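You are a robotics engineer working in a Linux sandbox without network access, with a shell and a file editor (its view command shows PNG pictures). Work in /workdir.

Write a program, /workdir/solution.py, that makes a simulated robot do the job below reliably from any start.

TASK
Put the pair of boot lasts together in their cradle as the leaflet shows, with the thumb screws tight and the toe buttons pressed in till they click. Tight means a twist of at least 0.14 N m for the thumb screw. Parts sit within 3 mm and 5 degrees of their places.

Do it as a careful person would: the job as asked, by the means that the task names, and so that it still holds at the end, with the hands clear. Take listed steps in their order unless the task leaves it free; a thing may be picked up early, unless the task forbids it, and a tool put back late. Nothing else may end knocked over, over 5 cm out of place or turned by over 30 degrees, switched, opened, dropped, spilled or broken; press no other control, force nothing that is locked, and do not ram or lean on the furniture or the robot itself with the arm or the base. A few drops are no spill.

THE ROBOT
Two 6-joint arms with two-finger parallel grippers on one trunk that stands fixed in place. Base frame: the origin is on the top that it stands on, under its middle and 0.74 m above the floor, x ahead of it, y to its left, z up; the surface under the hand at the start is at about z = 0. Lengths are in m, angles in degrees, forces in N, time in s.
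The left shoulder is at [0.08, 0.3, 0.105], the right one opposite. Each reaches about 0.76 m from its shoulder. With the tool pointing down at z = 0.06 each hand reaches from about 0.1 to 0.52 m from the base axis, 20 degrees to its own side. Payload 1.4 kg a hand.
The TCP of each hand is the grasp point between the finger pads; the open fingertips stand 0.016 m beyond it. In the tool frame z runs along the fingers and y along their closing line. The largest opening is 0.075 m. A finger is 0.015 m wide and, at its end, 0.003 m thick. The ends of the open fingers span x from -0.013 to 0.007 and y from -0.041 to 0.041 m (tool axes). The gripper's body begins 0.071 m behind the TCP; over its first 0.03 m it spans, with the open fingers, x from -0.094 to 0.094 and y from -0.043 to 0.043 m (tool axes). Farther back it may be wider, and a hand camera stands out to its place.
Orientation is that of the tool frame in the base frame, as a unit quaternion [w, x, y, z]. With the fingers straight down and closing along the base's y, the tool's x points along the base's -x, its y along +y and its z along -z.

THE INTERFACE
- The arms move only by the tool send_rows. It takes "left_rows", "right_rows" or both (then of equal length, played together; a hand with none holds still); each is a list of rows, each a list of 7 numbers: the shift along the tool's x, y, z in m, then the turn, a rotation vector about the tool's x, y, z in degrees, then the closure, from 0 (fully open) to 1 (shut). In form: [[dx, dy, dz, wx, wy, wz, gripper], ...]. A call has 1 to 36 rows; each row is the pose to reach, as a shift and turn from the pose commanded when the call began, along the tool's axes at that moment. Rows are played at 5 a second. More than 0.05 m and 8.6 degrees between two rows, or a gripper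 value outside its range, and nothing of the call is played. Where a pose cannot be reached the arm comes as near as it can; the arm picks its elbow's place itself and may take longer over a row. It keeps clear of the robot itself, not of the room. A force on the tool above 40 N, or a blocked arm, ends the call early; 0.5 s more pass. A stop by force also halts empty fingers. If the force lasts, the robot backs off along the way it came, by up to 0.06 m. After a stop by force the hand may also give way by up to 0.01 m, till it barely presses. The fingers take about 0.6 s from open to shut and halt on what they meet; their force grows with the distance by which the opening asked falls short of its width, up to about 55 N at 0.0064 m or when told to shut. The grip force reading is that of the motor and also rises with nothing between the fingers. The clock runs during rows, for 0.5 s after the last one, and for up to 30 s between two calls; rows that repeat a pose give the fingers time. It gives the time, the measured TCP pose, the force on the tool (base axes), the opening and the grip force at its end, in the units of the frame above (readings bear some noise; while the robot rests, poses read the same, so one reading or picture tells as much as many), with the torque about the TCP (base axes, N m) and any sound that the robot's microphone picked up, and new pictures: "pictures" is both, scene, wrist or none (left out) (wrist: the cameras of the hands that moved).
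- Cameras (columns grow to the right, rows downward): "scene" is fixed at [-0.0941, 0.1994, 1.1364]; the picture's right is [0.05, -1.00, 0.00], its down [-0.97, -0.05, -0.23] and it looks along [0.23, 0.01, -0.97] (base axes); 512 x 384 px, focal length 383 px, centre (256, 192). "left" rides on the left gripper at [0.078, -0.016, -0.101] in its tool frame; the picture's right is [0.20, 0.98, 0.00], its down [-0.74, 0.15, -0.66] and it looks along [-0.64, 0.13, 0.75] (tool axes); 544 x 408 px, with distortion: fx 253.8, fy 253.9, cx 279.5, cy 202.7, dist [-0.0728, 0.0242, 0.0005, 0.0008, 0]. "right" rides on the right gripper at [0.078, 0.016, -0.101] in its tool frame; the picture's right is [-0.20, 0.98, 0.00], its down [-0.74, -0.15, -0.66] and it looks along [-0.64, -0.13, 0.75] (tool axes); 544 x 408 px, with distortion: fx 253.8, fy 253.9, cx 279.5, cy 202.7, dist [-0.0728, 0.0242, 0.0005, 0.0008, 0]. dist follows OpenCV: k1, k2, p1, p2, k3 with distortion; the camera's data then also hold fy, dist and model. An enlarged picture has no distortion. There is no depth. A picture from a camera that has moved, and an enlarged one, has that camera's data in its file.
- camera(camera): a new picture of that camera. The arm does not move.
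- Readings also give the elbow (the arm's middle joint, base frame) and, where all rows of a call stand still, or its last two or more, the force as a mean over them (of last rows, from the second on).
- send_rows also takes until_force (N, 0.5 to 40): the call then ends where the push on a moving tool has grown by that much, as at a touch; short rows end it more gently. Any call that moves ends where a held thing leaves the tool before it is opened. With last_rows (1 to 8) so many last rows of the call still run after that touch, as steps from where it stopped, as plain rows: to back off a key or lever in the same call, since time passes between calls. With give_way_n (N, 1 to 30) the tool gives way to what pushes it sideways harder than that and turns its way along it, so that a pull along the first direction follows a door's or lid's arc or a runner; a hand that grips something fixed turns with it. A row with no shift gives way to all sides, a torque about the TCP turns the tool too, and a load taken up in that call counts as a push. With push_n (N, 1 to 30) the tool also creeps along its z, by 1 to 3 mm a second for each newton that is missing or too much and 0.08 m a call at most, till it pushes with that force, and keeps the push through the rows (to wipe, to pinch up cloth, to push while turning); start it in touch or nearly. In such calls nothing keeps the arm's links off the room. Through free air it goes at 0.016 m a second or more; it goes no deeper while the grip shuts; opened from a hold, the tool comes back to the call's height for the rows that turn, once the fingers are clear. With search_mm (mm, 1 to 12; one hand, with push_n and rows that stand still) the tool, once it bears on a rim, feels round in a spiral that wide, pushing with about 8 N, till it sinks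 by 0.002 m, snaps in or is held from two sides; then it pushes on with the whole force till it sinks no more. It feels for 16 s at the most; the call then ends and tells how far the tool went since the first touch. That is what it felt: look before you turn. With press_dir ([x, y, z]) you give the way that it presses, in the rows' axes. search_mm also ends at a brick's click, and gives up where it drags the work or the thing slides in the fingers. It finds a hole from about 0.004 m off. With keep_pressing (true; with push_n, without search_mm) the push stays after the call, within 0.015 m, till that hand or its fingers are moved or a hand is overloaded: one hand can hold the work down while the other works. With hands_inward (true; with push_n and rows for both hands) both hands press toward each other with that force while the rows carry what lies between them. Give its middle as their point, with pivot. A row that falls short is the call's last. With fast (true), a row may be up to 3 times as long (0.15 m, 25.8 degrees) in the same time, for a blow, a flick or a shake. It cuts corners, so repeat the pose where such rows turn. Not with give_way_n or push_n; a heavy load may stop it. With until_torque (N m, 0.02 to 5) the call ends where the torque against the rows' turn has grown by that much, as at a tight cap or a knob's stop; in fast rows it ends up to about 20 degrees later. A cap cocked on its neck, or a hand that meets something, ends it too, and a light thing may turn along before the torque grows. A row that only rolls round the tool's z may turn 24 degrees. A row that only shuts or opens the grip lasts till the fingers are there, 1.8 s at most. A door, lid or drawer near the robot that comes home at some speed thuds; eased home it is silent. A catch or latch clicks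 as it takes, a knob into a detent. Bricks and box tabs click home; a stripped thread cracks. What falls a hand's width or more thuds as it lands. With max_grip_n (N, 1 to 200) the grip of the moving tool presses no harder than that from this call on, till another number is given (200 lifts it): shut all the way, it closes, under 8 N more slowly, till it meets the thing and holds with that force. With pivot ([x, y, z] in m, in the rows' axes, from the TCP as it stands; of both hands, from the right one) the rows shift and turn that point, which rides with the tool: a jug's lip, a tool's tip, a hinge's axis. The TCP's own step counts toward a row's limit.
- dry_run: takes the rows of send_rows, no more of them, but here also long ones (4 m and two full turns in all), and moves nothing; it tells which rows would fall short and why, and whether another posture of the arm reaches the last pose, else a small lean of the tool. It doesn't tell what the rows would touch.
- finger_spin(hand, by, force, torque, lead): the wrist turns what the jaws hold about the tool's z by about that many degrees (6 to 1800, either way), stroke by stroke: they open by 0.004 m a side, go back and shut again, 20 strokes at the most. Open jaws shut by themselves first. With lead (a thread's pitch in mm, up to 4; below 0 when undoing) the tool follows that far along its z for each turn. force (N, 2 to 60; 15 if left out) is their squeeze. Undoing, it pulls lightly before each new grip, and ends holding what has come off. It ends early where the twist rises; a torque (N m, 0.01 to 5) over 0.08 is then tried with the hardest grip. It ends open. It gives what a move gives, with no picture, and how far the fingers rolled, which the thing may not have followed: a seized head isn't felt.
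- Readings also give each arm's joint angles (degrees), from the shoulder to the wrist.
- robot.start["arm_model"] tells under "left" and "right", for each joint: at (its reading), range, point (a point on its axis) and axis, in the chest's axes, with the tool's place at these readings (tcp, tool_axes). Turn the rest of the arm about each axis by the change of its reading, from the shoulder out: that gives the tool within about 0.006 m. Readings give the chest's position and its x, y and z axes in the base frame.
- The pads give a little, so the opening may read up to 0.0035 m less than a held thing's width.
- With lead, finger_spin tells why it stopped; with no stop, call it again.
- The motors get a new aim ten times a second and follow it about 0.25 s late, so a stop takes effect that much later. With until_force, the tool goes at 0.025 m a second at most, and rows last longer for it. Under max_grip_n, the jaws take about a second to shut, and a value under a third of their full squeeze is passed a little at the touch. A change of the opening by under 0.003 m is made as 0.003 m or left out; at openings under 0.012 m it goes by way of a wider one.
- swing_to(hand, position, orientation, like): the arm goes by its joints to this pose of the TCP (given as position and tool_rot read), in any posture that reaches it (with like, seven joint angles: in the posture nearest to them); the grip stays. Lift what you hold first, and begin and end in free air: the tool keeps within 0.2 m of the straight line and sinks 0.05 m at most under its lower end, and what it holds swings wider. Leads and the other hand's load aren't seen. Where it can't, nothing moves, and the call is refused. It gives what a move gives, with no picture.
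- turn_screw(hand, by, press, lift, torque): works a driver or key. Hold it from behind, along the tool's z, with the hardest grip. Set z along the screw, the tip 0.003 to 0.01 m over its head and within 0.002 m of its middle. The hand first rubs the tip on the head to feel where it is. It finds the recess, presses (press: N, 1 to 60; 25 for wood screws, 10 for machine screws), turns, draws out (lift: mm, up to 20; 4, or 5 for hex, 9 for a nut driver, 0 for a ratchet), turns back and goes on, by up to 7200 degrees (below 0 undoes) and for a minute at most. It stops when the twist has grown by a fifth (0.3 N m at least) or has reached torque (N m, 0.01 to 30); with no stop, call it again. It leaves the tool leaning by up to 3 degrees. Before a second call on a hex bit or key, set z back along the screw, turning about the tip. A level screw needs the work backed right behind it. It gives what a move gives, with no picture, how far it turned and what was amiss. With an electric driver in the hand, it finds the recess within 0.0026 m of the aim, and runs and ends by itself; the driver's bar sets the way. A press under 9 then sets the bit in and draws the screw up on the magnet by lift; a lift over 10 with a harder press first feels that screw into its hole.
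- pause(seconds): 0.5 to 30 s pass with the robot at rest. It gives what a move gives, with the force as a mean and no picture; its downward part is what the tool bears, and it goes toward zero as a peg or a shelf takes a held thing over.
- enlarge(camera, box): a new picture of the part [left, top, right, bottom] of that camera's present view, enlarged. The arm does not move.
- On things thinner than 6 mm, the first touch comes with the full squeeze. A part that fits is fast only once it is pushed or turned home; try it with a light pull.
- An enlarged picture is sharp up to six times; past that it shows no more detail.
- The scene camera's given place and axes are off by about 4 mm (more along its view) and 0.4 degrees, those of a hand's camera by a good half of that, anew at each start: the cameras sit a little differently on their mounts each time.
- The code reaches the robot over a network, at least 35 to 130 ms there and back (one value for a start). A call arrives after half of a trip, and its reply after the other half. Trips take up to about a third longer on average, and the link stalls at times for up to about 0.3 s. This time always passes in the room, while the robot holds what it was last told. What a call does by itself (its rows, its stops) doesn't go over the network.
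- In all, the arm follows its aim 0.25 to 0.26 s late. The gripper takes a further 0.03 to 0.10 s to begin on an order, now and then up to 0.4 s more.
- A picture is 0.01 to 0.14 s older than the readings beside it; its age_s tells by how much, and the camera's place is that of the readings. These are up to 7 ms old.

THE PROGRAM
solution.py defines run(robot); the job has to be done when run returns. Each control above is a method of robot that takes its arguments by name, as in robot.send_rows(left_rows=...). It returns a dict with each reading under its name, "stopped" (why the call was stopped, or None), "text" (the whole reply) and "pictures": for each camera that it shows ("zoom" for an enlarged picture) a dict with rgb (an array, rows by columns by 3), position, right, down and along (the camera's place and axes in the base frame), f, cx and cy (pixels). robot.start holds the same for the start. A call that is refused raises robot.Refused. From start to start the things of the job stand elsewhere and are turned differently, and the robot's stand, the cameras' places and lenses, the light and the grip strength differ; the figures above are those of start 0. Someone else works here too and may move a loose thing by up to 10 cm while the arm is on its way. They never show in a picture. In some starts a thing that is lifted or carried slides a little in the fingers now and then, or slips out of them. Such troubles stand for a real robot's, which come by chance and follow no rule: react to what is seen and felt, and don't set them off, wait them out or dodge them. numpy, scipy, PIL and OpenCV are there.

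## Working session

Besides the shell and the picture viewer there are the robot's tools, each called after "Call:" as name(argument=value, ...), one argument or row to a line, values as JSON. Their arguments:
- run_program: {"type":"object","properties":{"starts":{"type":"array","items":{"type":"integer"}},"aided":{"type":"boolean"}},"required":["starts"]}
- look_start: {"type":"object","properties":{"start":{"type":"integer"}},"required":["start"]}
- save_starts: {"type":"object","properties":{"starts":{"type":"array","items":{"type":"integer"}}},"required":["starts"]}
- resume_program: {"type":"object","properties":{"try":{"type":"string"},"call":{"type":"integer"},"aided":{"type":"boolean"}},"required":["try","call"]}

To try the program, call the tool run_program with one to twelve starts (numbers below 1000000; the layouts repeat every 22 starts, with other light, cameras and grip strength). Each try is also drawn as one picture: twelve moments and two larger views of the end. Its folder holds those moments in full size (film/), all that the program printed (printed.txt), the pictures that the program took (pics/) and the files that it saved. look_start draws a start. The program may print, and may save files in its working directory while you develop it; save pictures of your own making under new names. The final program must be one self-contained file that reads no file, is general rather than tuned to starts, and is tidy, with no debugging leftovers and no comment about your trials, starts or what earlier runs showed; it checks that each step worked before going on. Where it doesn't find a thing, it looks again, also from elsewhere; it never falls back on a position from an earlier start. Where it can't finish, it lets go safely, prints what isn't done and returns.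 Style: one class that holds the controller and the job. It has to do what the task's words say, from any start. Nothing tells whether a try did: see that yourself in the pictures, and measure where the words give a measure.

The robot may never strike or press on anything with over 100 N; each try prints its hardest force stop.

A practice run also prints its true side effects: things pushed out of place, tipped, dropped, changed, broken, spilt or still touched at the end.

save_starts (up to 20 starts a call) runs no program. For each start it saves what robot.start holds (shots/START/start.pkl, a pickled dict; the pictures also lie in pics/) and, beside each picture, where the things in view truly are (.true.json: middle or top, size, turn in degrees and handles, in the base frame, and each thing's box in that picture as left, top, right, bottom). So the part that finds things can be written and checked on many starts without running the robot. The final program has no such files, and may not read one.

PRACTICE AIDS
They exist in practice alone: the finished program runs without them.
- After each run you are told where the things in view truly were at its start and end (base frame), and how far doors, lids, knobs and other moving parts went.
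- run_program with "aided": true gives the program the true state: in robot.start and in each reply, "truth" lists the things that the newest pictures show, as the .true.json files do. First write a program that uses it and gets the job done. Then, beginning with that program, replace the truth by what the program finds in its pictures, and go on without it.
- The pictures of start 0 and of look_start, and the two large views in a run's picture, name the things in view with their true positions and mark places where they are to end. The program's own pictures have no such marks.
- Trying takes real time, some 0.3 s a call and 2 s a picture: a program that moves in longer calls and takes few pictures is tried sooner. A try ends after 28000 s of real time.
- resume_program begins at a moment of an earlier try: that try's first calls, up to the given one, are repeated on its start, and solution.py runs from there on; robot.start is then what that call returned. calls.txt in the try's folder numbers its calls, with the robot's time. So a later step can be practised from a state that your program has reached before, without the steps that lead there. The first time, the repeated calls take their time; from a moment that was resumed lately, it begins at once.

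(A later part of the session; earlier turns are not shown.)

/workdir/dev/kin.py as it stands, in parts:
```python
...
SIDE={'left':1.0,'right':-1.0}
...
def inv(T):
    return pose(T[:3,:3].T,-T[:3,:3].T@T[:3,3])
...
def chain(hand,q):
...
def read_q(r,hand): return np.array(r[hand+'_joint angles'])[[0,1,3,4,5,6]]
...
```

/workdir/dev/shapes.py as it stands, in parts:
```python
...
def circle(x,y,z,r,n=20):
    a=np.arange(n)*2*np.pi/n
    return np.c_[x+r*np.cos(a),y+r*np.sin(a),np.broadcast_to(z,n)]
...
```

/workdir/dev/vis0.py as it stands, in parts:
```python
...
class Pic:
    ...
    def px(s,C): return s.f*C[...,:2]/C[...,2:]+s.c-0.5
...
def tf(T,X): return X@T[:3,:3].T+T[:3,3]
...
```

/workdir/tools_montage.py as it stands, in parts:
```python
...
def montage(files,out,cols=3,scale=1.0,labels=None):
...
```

```bash
cd /workdir/dev; cat fit1.py cal2.py cal3.py data.py e5.py; ls /workdir/runs; ls /workdir/shots/0 /workdir/shots/0/pics; cat /workdir/tools_montage.py
```

```text
from data import *
from shapes import *
def feats(p):
    g=p.g;p.F=np.dstack([g.mean(-1),2.5*(g[...,1]-g[...,0]),1.2*(g[...,1]-g[...,2])]);p.gr=np.clip(green(g),0.05,0.45)
def match(p,K,sh,r,coarse):
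    X,D,E,t,soft=outline(sh,K,p,8 if coarse else 4)
    if len(X)<10:return None
    C,uv,n,g=geom(p,K,X,D)
    if coarse:
        m=np.zeros((p.h,p.w),np.uint8)
        for tr in np.clip(p.px(tf(K,sh.V)),-2000,3000)[sh.tri].round().astype(np.int32):cv2.fillConvexPoly(m,tr,1)
        a=profile(m.astype(np.float32),uv,n,2,0);pol=np.round(a[:,-1]-a[:,0])
        P=profile(p.gr,uv,n,r);G=np.maximum((P[:,2:]-P[:,:-2])*pol[:,None],0)
        off,s=peaks(G,r,r*.7);w=np.clip(s/0.12,0,1)*(s>0.04)
    else:
        P=profile(p.F,uv,n,r);G=np.linalg.norm(P[:,2:]-P[:,:-2],axis=-1)/(P[...,0].mean(1,keepdims=True)+15)
        off,s=peaks(G,r,r*.7);w=np.clip(s/0.12,0,1)*(s>0.04)
    return dict(X=X,D=D,E=E,t=t,tgt=uv+off[:,None]*n,n=n,w0=w,soft=soft,pol=pol if coarse else None)
def track(p,sh,sched,K):
    for r,coarse in sched:
        m=match(p,K,sh,r,coarse)
        if m is None:return K,None
        for it in range(4):
            C,uv,_,g=geom(p,K,m['X'],m['D']);e=((m['tgt']-uv)*m['n']).sum(1);J=np.c_[g,np.cross(C,g)]
            sc=max(p.sc,r*0.6*0.7**it);w=m['w0']/(1+(e/sc)**2)**2
            E=p.K0@inv(K);e0=np.r_[E[:3,3],rotvec(E[:3,:3])];k=1/(sc*sc*10)
            K=twist(np.linalg.solve(k*J.T@(J*w[:,None])+p.W,k*J.T@(w*e)+p.W@e0))@K
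    C,uv,_,g=geom(p,K,m['X'],m['D']);e=((m['tgt']-uv)*m['n']).sum(1)
    m.update(e=e,g=g,J=np.c_[g,np.cross(C,g)],w=m['w0']/(1+(e/p.sc)**2)**2);return K,m
def pack(L,d):return np.r_[L.ravel(),list(d.values())]
def unpack(x,L,d):return x[:L.size].reshape(L.shape),dict(zip(d,x[L.size:]))
if __name__=='__main__':
    V=views();L,d=init();x0=pack(L,d);x=x0.copy()
    for p in V:
        feats(p);p.K0=inv(p.T)@p.O@pose(np.eye(3),-np.array(CENTRE[p.kind])*[1e-3,p.side*1e-3,0]);p.K=p.K0.copy()
        c=tf(inv(p.T),p.O[:3,3]);A=np.eye(6);A[:3,3:]=np.array([[0,-c[2],c[1]],[c[2],0,-c[0]],[-c[1],c[0],0]])
        s=0.006 if p.scene else 0.004 if p.run.endswith('t8') else 0.002
        p.W=np.linalg.inv(A@np.diag([s*s]*3+[np.radians(.6)**2]*3)@A.T);p.mm=c[2]/p.f*1e3
    ns,nk=len(L),len(LEVELS);idx=np.arange(L.size).reshape(L.shape);rows=[]
    def reg(ix,co,sd):
        r=np.zeros(len(x));r[ix]=np.array(co)/sd;rows.append(r)
    for i in range(len(x)):reg([i],[1],3.0)
    for i in range(ns):
        reg([idx[i,0]],[1],0.01 if i in(0,8) else 1.5)
        for o in(2,12):
            for k in range(1,nk-1):
                a,b=LEVELS[k]-LEVELS[k-1],LEVELS[k+1]-LEVELS[k];reg(idx[i,o+k-1:o+k+2],[b/(a+b),-1,a/(a+b)],0.35)
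            if 0<i<ns-1:
                a,b=L[i,0]-L[i-1,0],L[i+1,0]-L[i,0]
                for k in range(nk):reg(idx[i-1:i+2,o+k],[b/(a+b),-1,a/(a+b)],0.7)
        for k in range(1,nk-1):reg([idx[i,2+k],idx[i,12+k],idx[i,1+k],idx[i,11+k],idx[i,3+k],idx[i,13+k]],[1,1,-.5,-.5,-.5,-.5],0.15)
    for i in(2,3,4,5,6):reg([idx[i,1]],[1],0.01)
    R=np.array(rows);RR=R.T@R
    for it in range(14):
        L,d=unpack(x,L,d);SH={(k,s):build(k,s,L,d) for k in CENTRE for s in(1,-1)}
        dV={}
        for k in CENTRE:
            v0=SH[k,1].V;dV[k]=np.stack([(build(k,1,*unpack(x+0.01*np.eye(len(x))[j],L,d),False)-v0)/0.01 for j in range(len(x))],-1).astype(np.float32)
        A=RR.copy();b=-RR@(x-x0);es=[];used=0
        for p in V:
            tol=[1.5,1,.8,.6,.5,.4,.3,.3,.25,.2,.2,.2,.2,.2][it];p.sc=max(0.5,tol/p.mm);px=lambda mm:int(np.clip(mm/p.mm,3,60))
            p.K,m=track(p,SH[p.kind,p.side],([(px(10),1),(px(6),1),(px(4),1)] if it in(0,3,6) else [])+[(px(tol*3),0)]*2,p.K if it not in(3,6) else p.K0);p.m=m
            if m is None or len(m['w'])<80 or m['w'].mean()<0.3:p.use=0;continue
            p.use=1;used+=1;gO=m['g']@p.K[:3,:3]*[1,p.side,1];v=dV[p.kind]
            Js=np.einsum('ni,nij->nj',gO,v[m['E'][:,0]]*(1-m['t'][:,None,None])+v[m['E'][:,1]]*m['t'][:,None,None])
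            w=m['w']/(p.sc**2*6);J=m['J'];E=p.K0@inv(p.K);e0=np.r_[E[:3,3],rotvec(E[:3,:3])]
            Hp=J.T@(J*w[:,None])+p.W;B=Js.T@(J*w[:,None]);G=B@np.linalg.inv(Hp)
            A+=Js.T@(Js*w[:,None])-G@B.T;b+=Js.T@(w*m['e'])-G@(J.T@(w*m['e'])+p.W@e0);es.append(np.abs(m['e'][m['w0']>.5])*p.mm)
        x=x+np.linalg.solve(A,b);print(it,used,len(V),np.median(np.concatenate(es)).round(3),flush=True)
    L,d=unpack(x,L,d);pickle.dump((L,d,[(p.K,p.use) for p in V]),open('fit1.pkl','wb'))
    print(L.round(1));print({k:round(float(v),2) for k,v in d.items()})
    ims=[]
    for k in CENTRE:
        for p in [p for p in V if p.kind==k and p.use and not p.scene][::6][:4]:
            im=draw(p,p.K,p.m['X'][p.m['w']>.3],sc=1);ims.append(draw(p,p.K,p.m['X'][p.m['w']<=.3],(0,0,255),im,sc=1))
    montage(ims,'/workdir/tmp/m.png',4,0.9)
from vis0 import *
from scipy.optimize import least_squares
D=pickle.load(open('cal1.pkl','rb'))
def grav(q):
    T,p,a=chain('left',q);m=[(0.5*(p[1]+p[2]),1.3),(0.5*(p[2]+p[3]),1.0),(0.5*(p[3]+p[4]),0.45),(p[4],0.4),(p[4]+0.07*T[:3,2],0.6)]
    return np.array([sum(a[j]@np.cross(c-p[j],[0,0,-9.81*w]) for k,(c,w) in enumerate(m) if k+1>=j) for j in range(6)])
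def model(x,r,use):
    q=r['qq'];dq=x[:6].copy()
    if 'g' in use: dq+=x[15:21]*r['g']
    if 'b' in use: dq+=x[21:27]*r['s']
    if 'k' in use: dq+=x[27:33]*(q-[0,10,90,70,90,0])/57.3
    if 'n' in use: dq+=x[39:45]*((q-[0,10,90,70,90,0])/57.3)**2
    T=fk('left',q+dq)
    if 'B' in use: T=twist(np.r_[x[33:36]*1e-3,np.radians(x[36:39])])@T
    return T@mount('left')@twist(np.r_[x[6:9]*1e-3,np.radians(x[9:12])])
def cr(x): return pose(rz(x[14]),[0.335+x[12]*1e-3,0.28+x[13]*1e-3,0])
def resid(x,R,use,raw=False):
    o=[]
    for r in R:
        K=inv(model(x,r,use))@cr(x);E=K@inv(r['K']);v=np.r_[E[:3,3],rotvec(E[:3,:3])]
        if raw:
            M=inv(r['K'])@K;tcp=tf(inv(r['K'])@inv(mount('left')),np.zeros(3));o.append(np.r_[(tf(M,tcp)-tcp)*1e3,np.degrees(rotvec(M[:3,:3]))])
        else:o.append(r['W']@v)
    if raw:return np.array(o)
    return np.r_[np.ravel(o),x[:6]/10,x[6:9]/3,x[9:12]/.4,x[12:15]/5,x[15:]/5]
def prep(R):
    C=pose(np.eye(3),[0.335,0.28,0]);prev=None
    for r in R:
        r['K']=inv(r['T'])@C;r['qq']=ik('left',r['T0']@inv(mount('left')));r['g']=grav(r['q']);r['s']=np.sign(r['q']-prev) if prev is not None else np.zeros(6);prev=r['q']
        S=np.linalg.inv(r['H']/16+1e-3*np.eye(6))+np.diag([0.0005**2]*3+[np.radians(.1)**2]*3);r['W']=np.linalg.cholesky(np.linalg.inv(S)).T
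if __name__=='__main__':
  for run,R in D.items():
    prep(R);R=[r for r in R if r['fit']>0.4];print(run,len(R))
    for use in ['','B','g','b','k','gb','gk','gbk','gbkB','gbkn']:
        s=least_squares(resid,np.zeros(45),args=(R,use),loss='soft_l1',max_nfev=15);e=resid(s.x,R,use,True)
        print(use.ljust(5),round(s.cost,1),'rms',np.sqrt((e**2).mean(0)).round(2))
        if use in('gbk',):
            x=s.x;print('   off',x[:6].round(2),'cam',x[6:12].round(2),'cr',x[12:15].round(2),'\n   g',x[15:21].round(2),'b',x[21:27].round(2),'k',x[27:33].round(2))
from vis0 import *
from cal2 import grav
import glob
def camm(x,q,g):
    T,p,a=chain('left',q+x[:6]+x[15:21]*g);T=T@mount('left')@twist(np.r_[x[6:9]*1e-3,np.radians(x[9:12])])
    J=np.zeros((6,21));Ti=inv(T)
    for j in range(6):
        w=Ti[:3,:3]@a[j];J[:,j]=np.r_[np.cross(tf(Ti,p[j]),w),w]*np.pi/180;J[:,15+j]=J[:,j]*g[j]
    J[:,6:12]=np.diag([1e-3]*3+[np.pi/180]*3)
    return T,J
def crp(x): return pose(rz(x[14]),[0.335+x[12]*1e-3,0.28+x[13]*1e-3,0])
def solve(obs,x):
    sd=np.r_[[3]*6,[2]*3,[.25]*3,[1,1,.1],[.01,.1,.1,.7,.7,.01]]
    for it in range(8):
        A=np.diag(1/sd**2);b=-x/sd**2;ws=[]
        for q,g,K,H in obs:
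            T,J=camm(x,q,g);Kp=inv(T)@crp(x);J=-J
            for k in range(2):J[:3,12+k]=inv(T)[:3,k]*1e-3
            w=inv(T)[:3,2];J[:,14]=np.r_[np.cross(Kp[:3,3],w),w]*np.pi/180
            E=K@inv(Kp);e=np.r_[E[:3,3],rotvec(E[:3,:3])]
            W=np.linalg.inv(np.linalg.inv(H/16+np.diag([1e2]*3+[1.]*3))+np.diag([.0006**2]*3+[np.radians(.12)**2]*3))
            w=1/(1+e@W@e/(10 if it>2 else 300));ws.append(w);A+=w*J.T@W@J;b+=w*J.T@W@e
        x=x+np.linalg.solve(A,b)
    return x,np.array(ws)
if __name__=='__main__':
  out={}
  for run in sorted(glob.glob('/workdir/runs/008*')+glob.glob('/workdir/runs/006*')):
    L=pickle.load(open(run+'/log.pkl','rb'));x=np.zeros(21);pics=[]
    for e in L:
        if e['tag'].startswith('raw') or e['tag']=='cal':
            if not e['pictures']:continue
            p=Pic(e['pictures']['left']);cv2.fillPoly(p.mask,[GRIP if e['tag']=='cal' else np.array([[130,408],[205,260],[270,160],[295,160],[360,290],[420,408]])],1);p.q=ik('left',p.T0@inv(mount('left')))
            if p.q is not None and abs(p.q-read_q(e['state'],'left')).max()<1: pics.append(p)
    for ps in range(3):
        obs=[]
        for p in pics:
            K0=inv(camm(x,p.q,grav(p.q))[0])@crp(x)
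            if len(sample(p,K0,cradle_lines(inv(K0)[:3,3])[0],4)[0])<250:continue
            try:K,i=fit_cradle(p,K0,[(25,1),(15,1),(8,1),(4,1),(4,0),(3,0),(3,0)] if ps==0 else [(6,1),(4,0),(3,0),(3,0)])
            except Exception as ex:continue
            if i['w'].mean()>0.35:obs.append((p.q,grav(p.q),K,i['H']))
        x,ws=solve(obs,x)
    print(run,len(obs),ws.mean().round(2),x.round(2));out[run]=x
  pickle.dump(out,open('cal3.pkl','wb'))
from cal3 import *
def green(rgb):
    f=rgb.astype(np.float32)+6
    return np.minimum((f[...,1]-f[...,0])/f[...,1]*2.5,(f[...,1]-f[...,2])/f[...,1])
KIND={'forepart':'fore','heel part':'heel','instep block':'instep'}
def views():
    X=pickle.load(open('cal3.pkl','rb'));X['/workdir/runs/008_start8']=X['/workdir/runs/006_start8'];out=[]
    for run in sorted(glob.glob('/workdir/runs/008*')+glob.glob('/workdir/runs/005*')):
        tr={};last=None
        for e in pickle.load(open(run+'/log.pkl','rb')):
            for th in e['truth'] or []: tr[th['name']]=th
            if not e['pictures'] or 'zoom' not in e['pictures'] or e['tag'] not in tr or e['tag'].split(' ',1)[-1] not in KIND: continue
            p=Pic(e['pictures']['zoom']);th=tr[e['tag']]
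            if '008' in run:
                q=ik('left',p.T0@inv(mount('left')))
                if q is None: continue
                x=X[run];p.T=inv(crp(x)@inv(crp(0*x)))@camm(x,q,grav(q))[0]
            p.scene='005' in run;p.side=1 if e['tag'].startswith('left') else -1;p.kind=KIND[e['tag'].split(' ',1)[1]]
            p.O=pose(rz(th['yaw']),[*th['centre'][:2],0]);p.name=run[-7:]+'#'+str(e['n']);p.run=run;out.append(p)
    return out
def run(robot):
    d=Dev(robot);t=time.time()
    q=read_q(robot.start,'left');d.swing('left',fk('left',[q[0],0,60,60,90,0]))
    sc=robot.start['pictures']['scene']
    rng=np.random.default_rng(int(sc['f']))
    tr={th['name']:th for th in robot.start['truth']}
    B=[(np.array(th['centre']),th['size'],th['yaw']) for th in robot.start['truth'] if th['name']!='leaflet']
    hand=np.array([[x,y,z,1] for x in(-0.095,-0.045,0.01) for y in(-0.065,0,0.065) for z in(-0.04,-0.1)]+[[0,0.04,0.02,1],[0,-0.04,0.02,1],[.1,0,-.1,1],[.085,0,-.125,1],[.04,0,-.11,1],[-.08,0,-.2,1],[-0.01,0,-.2,1]])
    def ok(q):
        P=(fk('left',q)@hand.T).T[:,:3]
        for c,s,y in B:
            L=(P-c)@rz(y);ex=np.array(s) if max(s)>.07 else np.ones(3)*max(s)
            if np.any(np.all(abs(L)<ex/2+0.035,1)):return False
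        return np.all(P[:,2]>0.06) and np.all(P[:,0]<0.46+0.6*P[:,2]) and np.all(np.hypot(P[:,0]-0.06,P[:,1]-0.3)>0.11) and np.all(P[:,1]<0.68) and np.all(np.hypot(P[:,0],P[:,1])>0.13)
    q0=ik('left',d.cmd['left'])
    Q=rng.uniform([-100,-40,20,-30,20,-112],[100,70,160,85,160,112],(40000,6));TT=np.array([fk('left',q) for q in Q]);CC=TT@mount('left')
    for name in ['left instep block','left heel part','left forepart','right heel part','right forepart','right instep block']:
        if name not in tr: continue
        X=np.array(tr[name]['centre']);c=np.einsum('nij,ni->nj',CC[:,:3,:3],X-CC[:,:3,3]);dist=np.linalg.norm(c,axis=1)
        good=[i for i in np.flatnonzero((c[:,2]>0.12)&(dist<0.36)&(abs(c[:,0]/c[:,2])<0.55)&(c[:,1]/c[:,2]<-0.38)&(c[:,1]/c[:,2]>-0.55)) if ok(Q[i]) and abs(ik('left',TT[i])-Q[i]).max()<.1]
        V=(CC[good,:3,3]-X)/dist[good,None];ch=[int(np.argmax(V[:,2]))]
        for k in range(7): ch.append(int(np.argmin((V@V[ch].T).max(1))))
        ch.sort(key=lambda k:Q[good[k],5])
        for k in ch:
            q=Q[good[k]]
            if not all(ok(q0+(q-q0)*k/25) for k in range(26)):
                m=np.array([(q[0]+q0[0])/2,0,60,60,90,(q[5]+q0[5])/2])
                if not all(ok(q0+(m-q0)*k/25) and ok(q+(m-q)*k/25) for k in range(26)):continue
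                d.joints('left',m)
            d.joints('left',q,hold=1,grip=1,tag='raw '+name,pictures='wrist');q0=q;p=d.r['pictures']['left']
            im=cv2.cvtColor(p['rgb'],cv2.COLOR_RGB2HSV);m=((im[...,0]>35)&(im[...,0]<60)&(im[...,1]>110)).astype(np.uint8)
            n,lab,st,ce=cv2.connectedComponentsWithStats(m);u=project(p,X)
            c_=[j for j in range(1,n) if st[j,4]>500]
            if not c_:continue
            j=min(c_,key=lambda j:np.linalg.norm(ce[j]-u));x,y,w,h=st[j,:4]
            d.zoom_at('left',[x+w/2,y+h/2],min(270,max(w/2,h/1.5)*1.2+8),name)
    print(time.time()-t)
    d.save()
002_start1
003_start8
004_start8
005_start11
005_start13
005_start19
005_start2
005_start5
005_start8
006_start10
006_start11
006_start8
007_start4
008_start10
008_start12
008_start8
/workdir/shots/0:
pics
start.pkl

/workdir/shots/0/pics:
000_left.json
000_left.png
000_left.true.json
000_right.json
000_right.png
000_right.true.json
000_scene.json
000_scene.png
000_scene.true.json
import sys,cv2,numpy as np
def montage(files,out,cols=3,scale=1.0,labels=None):
    ims=[cv2.imread(f) if isinstance(f,str) else f for f in files]
    ims=[cv2.resize(i,None,fx=scale,fy=scale,interpolation=cv2.INTER_CUBIC if scale>1 else cv2.INTER_AREA) for i in ims]
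    h=max(i.shape[0] for i in ims);w=max(i.shape[1] for i in ims)
    rows=(len(ims)+cols-1)//cols
    M=np.zeros((rows*h,cols*w,3),np.uint8)
    for k,i in enumerate(ims):
        M[k//cols*h:k//cols*h+i.shape[0],k%cols*w:k%cols*w+i.shape[1]]=i
        t=labels[k] if labels else (files[k][-28:] if isinstance(files[k],str) else str(k))
        cv2.putText(M,t,(k%cols*w+4,k//cols*h+h-6),0,0.45,(0,255,255),1)
    cv2.imwrite(out,M)
if __name__=='__main__':
    montage(sys.argv[4:],sys.argv[1],int(sys.argv[2]),float(sys.argv[3]))
```

View /workdir/start0/pics/000_scene.png

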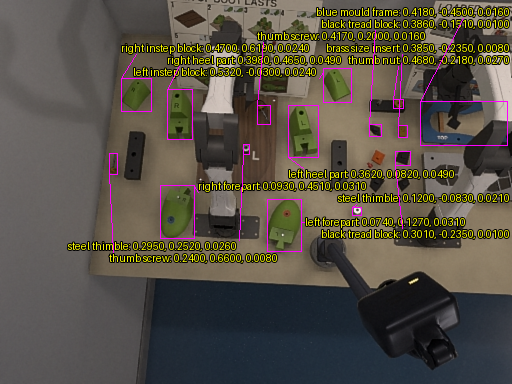

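```bash
cd /workdir; ls tmp | head -50; cat > dev/lay.py <<'E'
import json,glob,pickle,numpy as np
for s in range(20):
    st=pickle.load(open(f'/workdir/shots/{s}/start.pkl','rb'))
    T={}
    for f in glob.glob(f'/workdir/shots/{s}/pics/*.true.json'):
        j=json.load(open(f));j=j if isinstance(j,list) else j.get('things',j)
        for t in j:T[(t['name'],tuple(t['centre']))]=t
    ab={'left forepart':'LF','right forepart':'RF','left heel part':'LH','right heel part':'RH','left instep block':'LI','right instep block':'RI','thumb screw':'S','steel thimble':'T','red toe button':'Br','blue toe button':'Bb','leaflet':'leaf'}
    o=[]
    for (n,c),t in sorted(T.items()):
        if n in ab:o.append(f"{ab[n]}({c[0]*1e3:.0f},{c[1]*1e3:.0f}"+(f",{c[2]*1e3:.0f}" if ab[n][0] in 'STB' else '')+f"|{t.get('yaw')}"+(f"/{t.get('tilt')}" if ab[n][0] in 'STB' else '')+")")
    print(s,np.round(st['pictures']['scene']['position'],2),' '.join(o))
E
python3 dev/lay.py; cat shots/0/pics/000_scene.true.json | head -40
```

```text
m.png
m_fore.png
m_heel.png
m_inst.png
0 [-0.09  0.2   1.14] LF(74,127|-10.0) LH(362,82|-168.0) LI(532,-30|-150.0) RF(93,451|162.0) RH(398,465|-177.0) RI(470,619|145.0) T(120,-83,21|-118.0/0) T(295,252,26|95.0/0) S(240,660,8|4.0/81) S(417,200,16|-149.0/89)
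1 [-0.31  0.34  1.44] Bb(113,598,7|23.0/90) leaf(597,-350|-90.0) leaf(600,382|-91.0) LF(196,188|-10.0) LH(372,179|175.0) LI(487,79|-166.0) RF(243,569|167.0) RH(417,574|177.0) RI(426,694|-167.0) T(113,422,21|-69.0/0) T(141,93,21|-92.0/0) S(123,695,7|117.0/81) S(264,58,36|55.0/8)
2 [ 0.06 -0.63  0.7 ] Bb(339,538,7|-114.0/90) LF(252,-20|-177.0) LH(417,-14|-177.0) LI(509,-109|177.0) Br(250,-202,7|97.0/90) RF(221,396|170.0) RH(417,374|177.0) RI(523,487|-165.0) T(156,65,21|162.0/0) T(292,124,26|80.0/0) S(72,174,8|28.0/81) S(106,-125,7|-179.0/81)
3 [-0.27 -0.5   0.72] leaf(547,230|-90.0) LF(202,30|-177.0) LH(367,36|-177.0) LI(392,-60|-174.0) Br(290,-130,7|-118.0/90) RF(54,485|-157.0) RH(302,415|-179.0) RI(349,571|-157.0) T(124,187,21|-165.0/0) T(128,257,21|18.0/0) S(54,96,7|145.0/81) S(450,508,8|106.0/81)
4 [-0.09  0.31  1.1 ] Bb(307,416,10|-147.0/180) LF(188,103|-37.0) LH(417,86|-177.0) LI(456,-57|-178.0) Br(217,-110,7|79.0/90) RF(114,487|59.0) RH(376,471|-160.0) RI(455,619|176.0) T(129,611,21|-69.0/0) T(316,70,21|-19.0/0) S(305,559,7|57.0/81) S(405,159,15|-61.0/97)
5 [-0.26 -0.48  0.81] leaf(547,-400|-90.0) LF(81,127|-16.0) LH(354,172|-173.0) LI(363,-6|-178.0) Br(271,261,12|-97.0/90) RF(136,527|41.0) RH(360,506|165.0) RI(377,649|179.0) T(249,299,26|-6.0/0) T(451,24,21|-115.0/0) S(221,201,14|-52.0/95) S(495,587,8|-155.0/81)
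6 [-0.1   0.04  0.63] leaf(597,-350|-90.0) leaf(597,380|-90.0) LF(213,202|168.0) LH(417,186|-177.0) LI(474,83|-170.0) RF(206,569|-28.0) RH(406,566|-176.0) RI(467,672|150.0) T(372,9,21|-143.0/0) T(422,752,21|13.0/0) S(63,102,8|-160.0/81) S(330,751,7|67.0/81)
7 [-0.49 -0.69  0.93] LF(202,-70|-177.0) LH(367,-64|-177.0) LI(398,-198|-154.0) Br(222,65,12|26.0/90) RF(211,329|-79.0) RH(367,324|177.0) RI(440,447|165.0) T(-15,308,21|127.0/0) T(98,74,21|-66.0/0) S(52,-103,7|173.0/81) S(157,210,15|141.0/89)
8 [0.04 0.2  1.13] Bb(332,282,19|152.0/90) LF(232,102|40.0) LH(417,86|-177.0) LI(436,-65|176.0) Br(322,-126,7|-113.0/90) RF(195,475|26.0) RH(414,467|174.0) RI(498,579|-178.0) T(139,671,21|-114.0/0) T(391,150,21|-2.0/0) S(235,236,15|174.0/87)
9 [ 0.03 -0.5   0.91] Bb(139,187,7|-92.0/90) LF(229,-182|128.0) LH(403,-149|-178.0) LI(519,-285|152.0) Br(450,-25,12|147.0/90) RF(254,265|-1.0) RH(417,224|177.0) RI(487,340|-179.0) T(115,92,21|33.0/0) T(368,73,26|53.0/0) S(101,-36,7|-151.0/81) S(198,170,8|-142.0/81)
10 [-0.34  0.23  1.41] Bb(142,616,7|-179.0/90) LF(246,98|45.0) LH(417,86|-177.0) LI(457,-54|159.0) Br(421,146,7|106.0/90) RF(174,487|165.0) RH(417,474|177.0) RI(471,595|-159.0) T(111,105,21|77.0/0) T(390,646,21|116.0/0) S(205,657,8|127.0/81) S(389,209,16|-74.0/89)
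11 [-0.27  0.19  1.42] Bb(306,360,12|113.0/90) LF(252,80|-177.0) LH(417,86|-177.0) LI(467,-43|-173.0) Br(374,150,7|-43.0/90) RF(67,556|-45.0) RH(307,453|-178.0) RI(413,558|-173.0) T(184,479,21|153.0/0) T(341,235,26|-139.0/0) S(74,135,7|164.0/81) S(442,639,8|-19.0/81)
12 [-0.16  0.42  1.45] Bb(229,340,12|91.0/90) LF(125,116|176.0) LH(391,79|12.0) LI(401,-71|169.0) Br(511,-23,7|-166.0/90) RF(123,505|-146.0) RH(341,450|9.0) RI(498,610|-156.0) T(157,-29,21|-90.0/0) T(178,319,21|21.0/0) S(251,212,14|-140.0/85) S(381,335,16|-102.0/89)
13 [-0.21 -0.46  0.83] Bb(166,261,7|178.0/90) LF(169,80|3.0) LH(381,95|-17.0) LI(469,-38|176.0) Br(212,217,12|-150.0/90) RF(183,500|-5.0) RH(378,464|172.0) RI(427,564|-174.0) T(387,-93,21|126.0/0) T(573,615,21|1.0/0) S(220,-80,7|-151.0/81) S(577,540,7|-53.0/81)
14 [ 0.03 -0.46  0.86] Bb(227,223,12|-97.0/90) LF(202,-7|-41.0) LH(387,-1|175.0) LI(400,-105|-177.0) Br(217,170,19|-38.0/90) RF(208,391|153.0) RH(417,374|177.0) RI(496,500|-175.0) T(288,222,26|93.0/0) S(262,575,7|-99.0/81)
15 [-0.32 -0.55  0.71] leaf(547,-400|-90.0) leaf(547,330|-90.0) LF(112,165|176.0) LH(367,136|-177.0) LI(388,8|-163.0) Br(174,-21,7|-132.0/90) RF(40,477|72.0) RH(335,516|-23.0) T(-19,636,21|62.0/0) T(57,76,21|-69.0/0) S(268,-41,8|-34.0/81) S(345,372,16|-137.0/89)
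16 [-0.37 -0.78  1.48] Bb(525,621,7|85.0/90) leaf(588,373|-92.0) leaf(597,-350|-90.0) LF(210,197|26.0) LH(395,172|-171.0) LI(422,64|174.0) RF(74,455|145.0) RH(392,544|163.0) T(300,769,21|156.0/0) T(341,10,21|-46.0/0) S(409,339,13|-4.0/81)
17 [-0.17 -0.43  0.88] Bb(122,145,7|46.0/90) LF(184,-116|71.0) LH(411,-105|-179.0) LI(427,-194|-176.0) Br(521,-241,7|137.0/90) RF(244,296|172.0) RH(417,274|177.0) RI(531,380|-173.0) T(92,77,21|4.0/0) T(143,188,21|81.0/0) S(68,-102,7|100.0/81) S(230,470,8|41.0/81)
18 [-0.67 -0.97  1.06] leaf(587,473|-87.0) leaf(597,-350|-90.0) LF(213,212|177.0) LH(417,186|-177.0) LI(407,60|-179.0) Br(513,104,7|123.0/90) RF(99,524|60.0) RH(381,583|-174.0) T(237,94,21|-127.0/0) S(105,723,8|44.0/81) S(597,112,8|-142.0/81)
19 [-0.39 -0.57  0.32] Bb(246,124,12|179.0/90) LF(212,-135|-156.0) LH(399,-103|-172.0) LI(477,-212|-164.0) Br(484,-280,7|88.0/90) RF(213,256|-163.0) RH(417,274|177.0) RI(443,379|-174.0) T(372,-184,21|-134.0/0) T(441,448,21|62.0/0) S(331,45,16|59.0/89)
{"time_s": 0.0, "things": [{"name": "left forepart", "centre": [0.074, 0.127, 0.031], "size": [0.155, 0.094, 0.062], "yaw": -10.0, "tilt": 0, "foot_top_z": [0.0, 0.062], "box": [267, 199, 301, 251]}, {"name": "left heel part", "centre": [0.362, 0.082, 0.049], "size": [0.137, 0.074, 0.098], "yaw": -168.0, "tilt": 0, "foot_top_z": [0.0, 0.098], "box": [288, 105, 318, 157]}, {"name": "left instep block", "centre": [0.532, -0.03, 0.024], "size": [0.082, 0.068, 0.048], "yaw": -150.0, "tilt": 0, "foot_top_z": [0.0, 0.048], "box": [323, 68, 351, 102]}, {"name": "steel thimble", "centre": [0.12, -0.083, 0.021], "size": [0.021, 0.021, 0.042], "yaw": -118.0, "tilt": 0, "foot_top_z": [0.0, 0.042], "box": [352, 207, 361, 215]}, {"name": "right forepart", "centre": [0.093, 0.451, 0.031], "size": [0.155, 0.094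, 0.062], "yaw": 162.0, "tilt": 0, "foot_top_z": [0.0, 0.062], "box": [160, 185, 194, 238]}, {"name": "right heel part", "centre": [0.398, 0.465, 0.049], "size": [0.137, 0.074, 0.098], "yaw": -177.0, "tilt": 0, "foot_top_z": [0.0, 0.098], "box": [167, 89, 192, 139]}, {"name": "right instep block", "centre": [0.47, 0.619, 0.024], "size": [0.082, 0.068, 0.048], "yaw": 145.0, "tilt": 0, "foot_top_z": [0.0, 0.048], "box": [121, 78, 151, 111]}, {"name": "steel thimble", "centre": [0.295, 0.252, 0.026], "size": [0.021, 0.021, 0.042], "yaw": 95.0, "tilt": 0, "foot_top_z": [0.005, 0.047], "box": [243, 144, 249, 154]}, {"name": "thumb screw", "centre": [0.417, 0.2, 0.016], "size": [0.022, 0.022, 0.065], "yaw": -149.0, "tilt": 89, "foot_top_z": [0.004, 0.027], "box": [257, 105, 270, 124]}, {"name": "thumb screw", "centre": [0.24, 0.66, 0.008], "size": [0.022, 0.022, 0.065], "yaw": 4.0, "tilt": 81, "foot_top_z": [-0.008, 0.024], "box": [109, 153, 117, 174]}, {"name": "brass size insert", "centre": [0.385, -0.235, 0.008], "size": [0.022, 0.034, 0.016], "yaw": -90.0, "tilt": 0, "foot_top_z": [0.0, 0.016], "box": [398, 125, 407, 137]}, {"name": "thumb nut", "centre": [0.468, -0.218, 0.027], "size": [0.027, 0.027, 0.018], "yaw": 90.0, "tilt": 0, "foot_top_z": [0.018, 0.036], "box": [393, 99, 403, 108]}, {"name": "black tread block", "centre": [0.301, -0.235, 0.01], "size": [0.043, 0.048, 0.02], "yaw": -97.0, "tilt": 0, "foot_top_z": [0.0, 0.02], "box": [395, 151, 410, 165]}, {"name": "guide pin", "centre": [0.468, -0.158, 0.027], "size": [0.01, 0.01, 0.045], "yaw": 90.0, "tilt": 0, "foot_top_z": [0.004, 0.049]}, {"name": "black tread block", "centre": [0.386, -0.151, 0.01], "size": [0.041, 0.031, 0.02], "yaw": -101.0, "tilt": 0, "foot_top_z": [0.0, 0.02], "box": [369, 124, 381, 136]},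 {"name": "blue mould frame", "centre": [0.418, -0.45, 0.016], "size": [0.31, 0.14, 0.008], "yaw": -90.0, "tilt": 0, "foot_top_z": [0.012, 0.02], "box": [420, 101, 507, 145]}]}
```

```bash
cd /workdir; rm -f tmp/m.png; python3 tools_montage.py tmp/m.png 4 0.85 $(for i in 1 2 3 5 6 7 9 13 14 15 17 19; do echo shots/$i/pics/000_scene.png; done)
```

```text
(no output)
```

View /workdir/tmp/m.png

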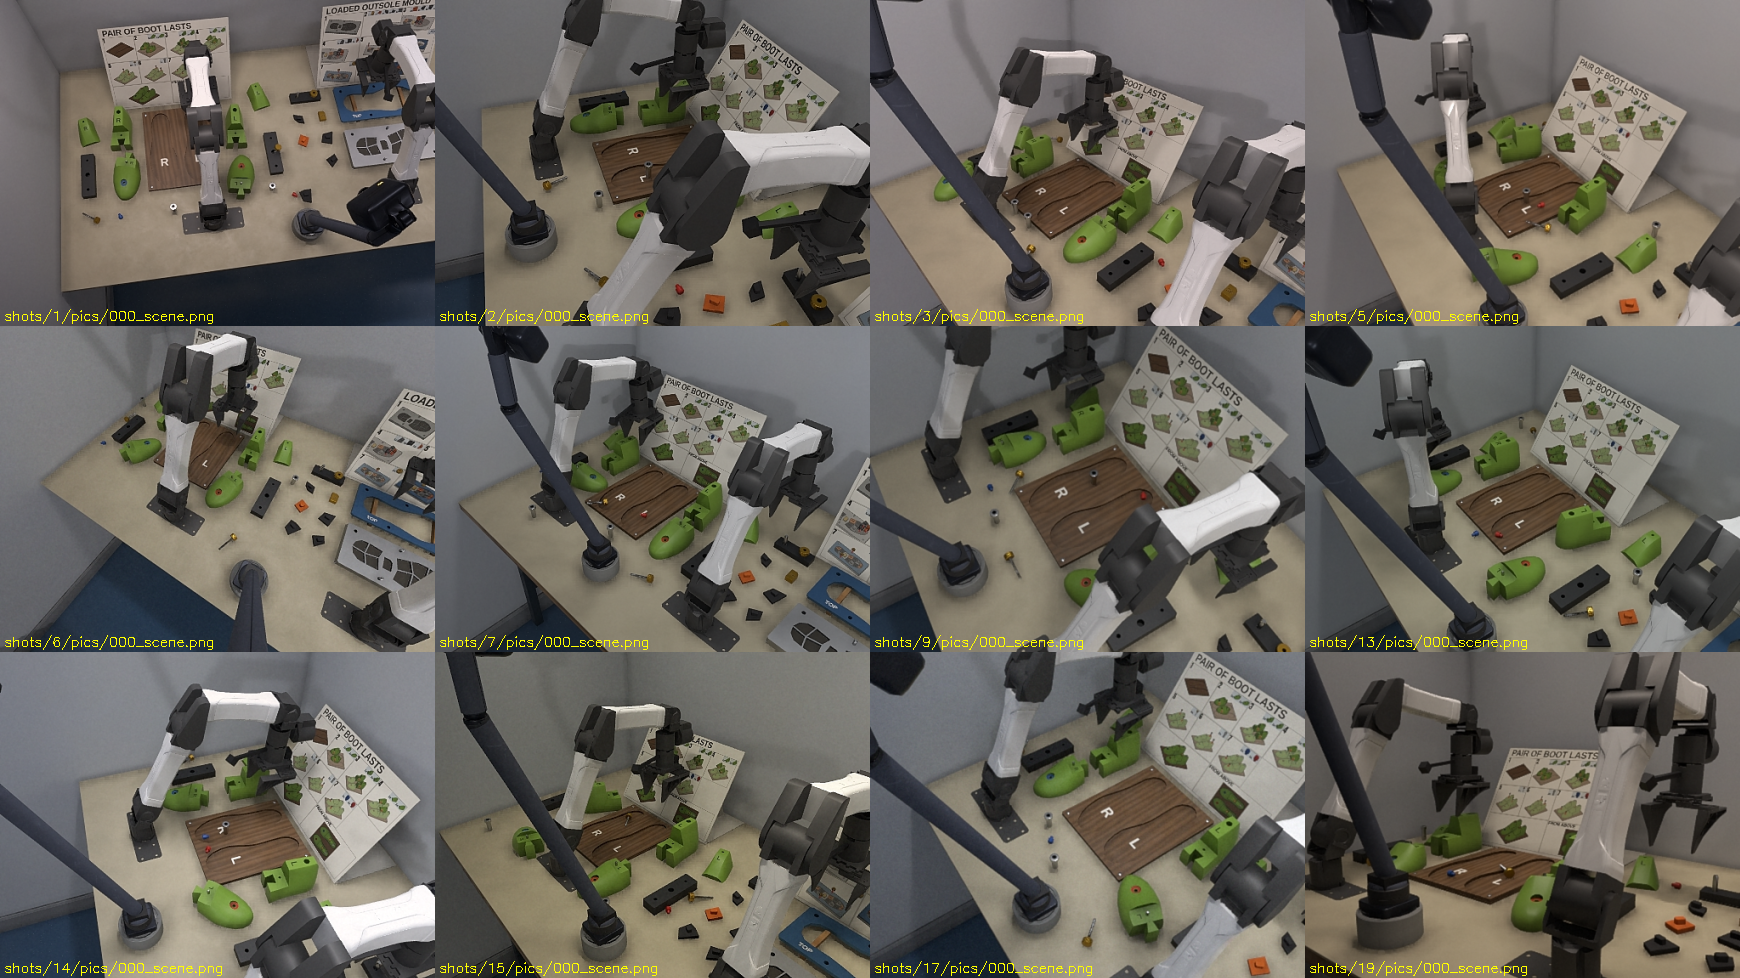

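```bash
cd /workdir/dev; rm -f ../tmp/m.png; cat > t.py <<'E'
from vis0 import *
ims=[]
for s,cy in ((0,.28),(1,.38),(6,.38),(7,.13),(9,.03),(10,.28),(12,.28),(16,.38),(18,.38)):
    st=pickle.load(open(f'/workdir/shots/{s}/start.pkl','rb'));p=Pic(st['pictures']['scene'])
    im=cv2.resize(np.clip(p.rgb[...,::-1]*1.3,0,255).astype(np.uint8),None,fx=1.25,fy=1.25)
    def ln(a,b,c,t=None):
        X=np.linspace(a,b,60);C=tf(inv(p.T),X);u=(p.px(C[C[:,2]>.05])*1.25)
        for k in u:
            if abs(k).max()<3000: cv2.circle(im,(int(k[0]),int(k[1])),1,c,-1)
    for y in (cy+.4,cy+.5,cy+.6): ln([-.3,y,0],[.9,y,0],(0,255,255))
    for y in (cy+.4,cy+.5,cy+.6,cy+.7): ln([-.8,y,-.74],[.3,y,-.74],(255,0,255))
    for x in (-.1,.7,.8):ln([x,-.5,0],[x,1,0],(255,255,0))
    ims.append(im);print(s,st['left_position'])
montage(ims,'/workdir/tmp/m.png',3,1)
E
python3 t.py
```

```text
0 [0.3928, 0.2969, 0.1155]
1 [0.3986, 0.2967, 0.1105]
6 [0.3974, 0.2965, 0.11]
7 [0.3944, 0.2964, 0.1167]
9 [0.3976, 0.2965, 0.1099]
10 [0.3965, 0.2966, 0.1103]
12 [0.3976, 0.2967, 0.1098]
16 [0.3986, 0.2963, 0.1222]
18 [0.3931, 0.2965, 0.1115]
```

View /workdir/tmp/m.png

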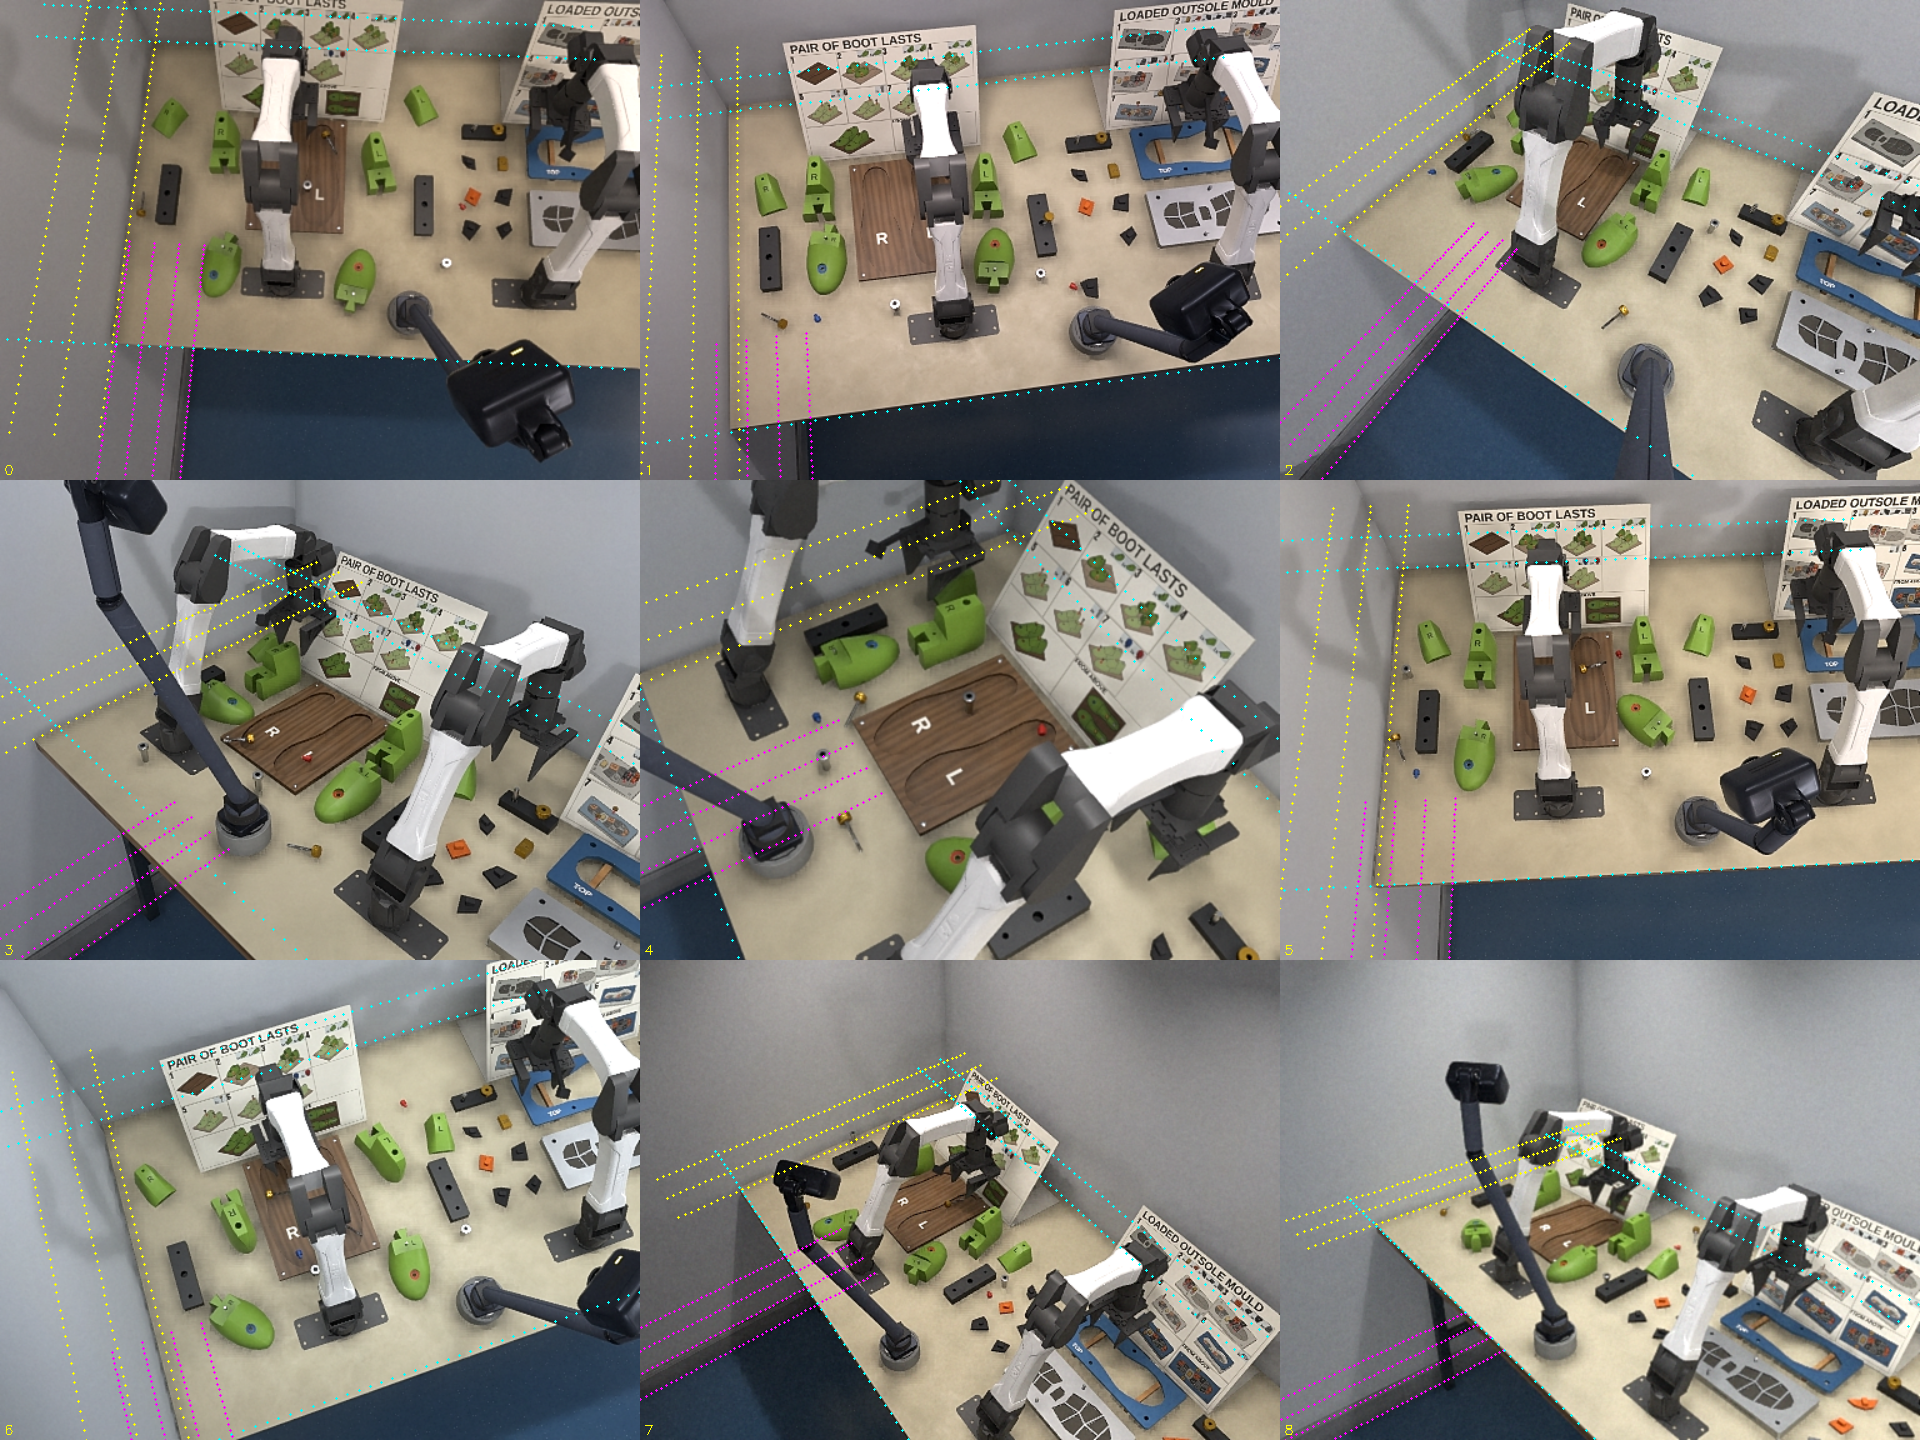

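```bash
cd /workdir/dev; rm -f ../tmp/m.png; cat > t.py <<'E'
from vis0 import *
ims=[]
for s in (19,13,7,10):
    st=pickle.load(open(f'/workdir/shots/{s}/start.pkl','rb'));p=Pic(st['pictures']['scene']);sc=1.8
    im=cv2.resize(np.clip(p.rgb[...,::-1]*1.5,0,255).astype(np.uint8),None,fx=sc,fy=sc,interpolation=cv2.INTER_CUBIC)
    def ball(X,r,c):
        C=tf(inv(p.T),np.array(X,float));u=p.px(C)*sc
        if C[2]>.05:cv2.circle(im,(int(u[0]),int(u[1])),max(1,int(r*p.f/C[2]*sc)),c,1)
    for h in SIDE:
        T,P,a=chain(h,read_q(st,h))
        for z in(0.03,0.065,0.105):ball([*P[0][:2],z],0.042,(0,255,255))
        for t in np.linspace(0,1,5):ball(P[1]+t*(P[2]-P[1]),0.04,(255,0,255))
        up=np.cross(P[3]-P[2],a[2]);up/=np.linalg.norm(up)
        e=P[2]+0.06*up+0.04*(P[3]-P[2])/.25
        for t in np.linspace(0,1,5):ball(e+t*(P[3]-e),0.04,(255,255,0))
        ball(P[4],0.04,(0,255,0));ball(P[4]+0.05*T[:3,2],0.036,(0,255,0))
        for x in(-.036,.036):
            for y in(-.1,.1):ball([0.06+x,0.3*SIDE[h]+y,0.005],0.003,(0,0,255))
    for z in(0.0,0.04,0.08):ball([0,0,z],0.045,(0,0,255))
    for z in np.arange(.1,.7,.1):ball([-0.45*(z-.06),0,z],0.02,(0,0,255))
    ims.append(im)
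montage(ims,'/workdir/tmp/m.png',2,1)
E
python3 t.py
```

```text
(no output)
```

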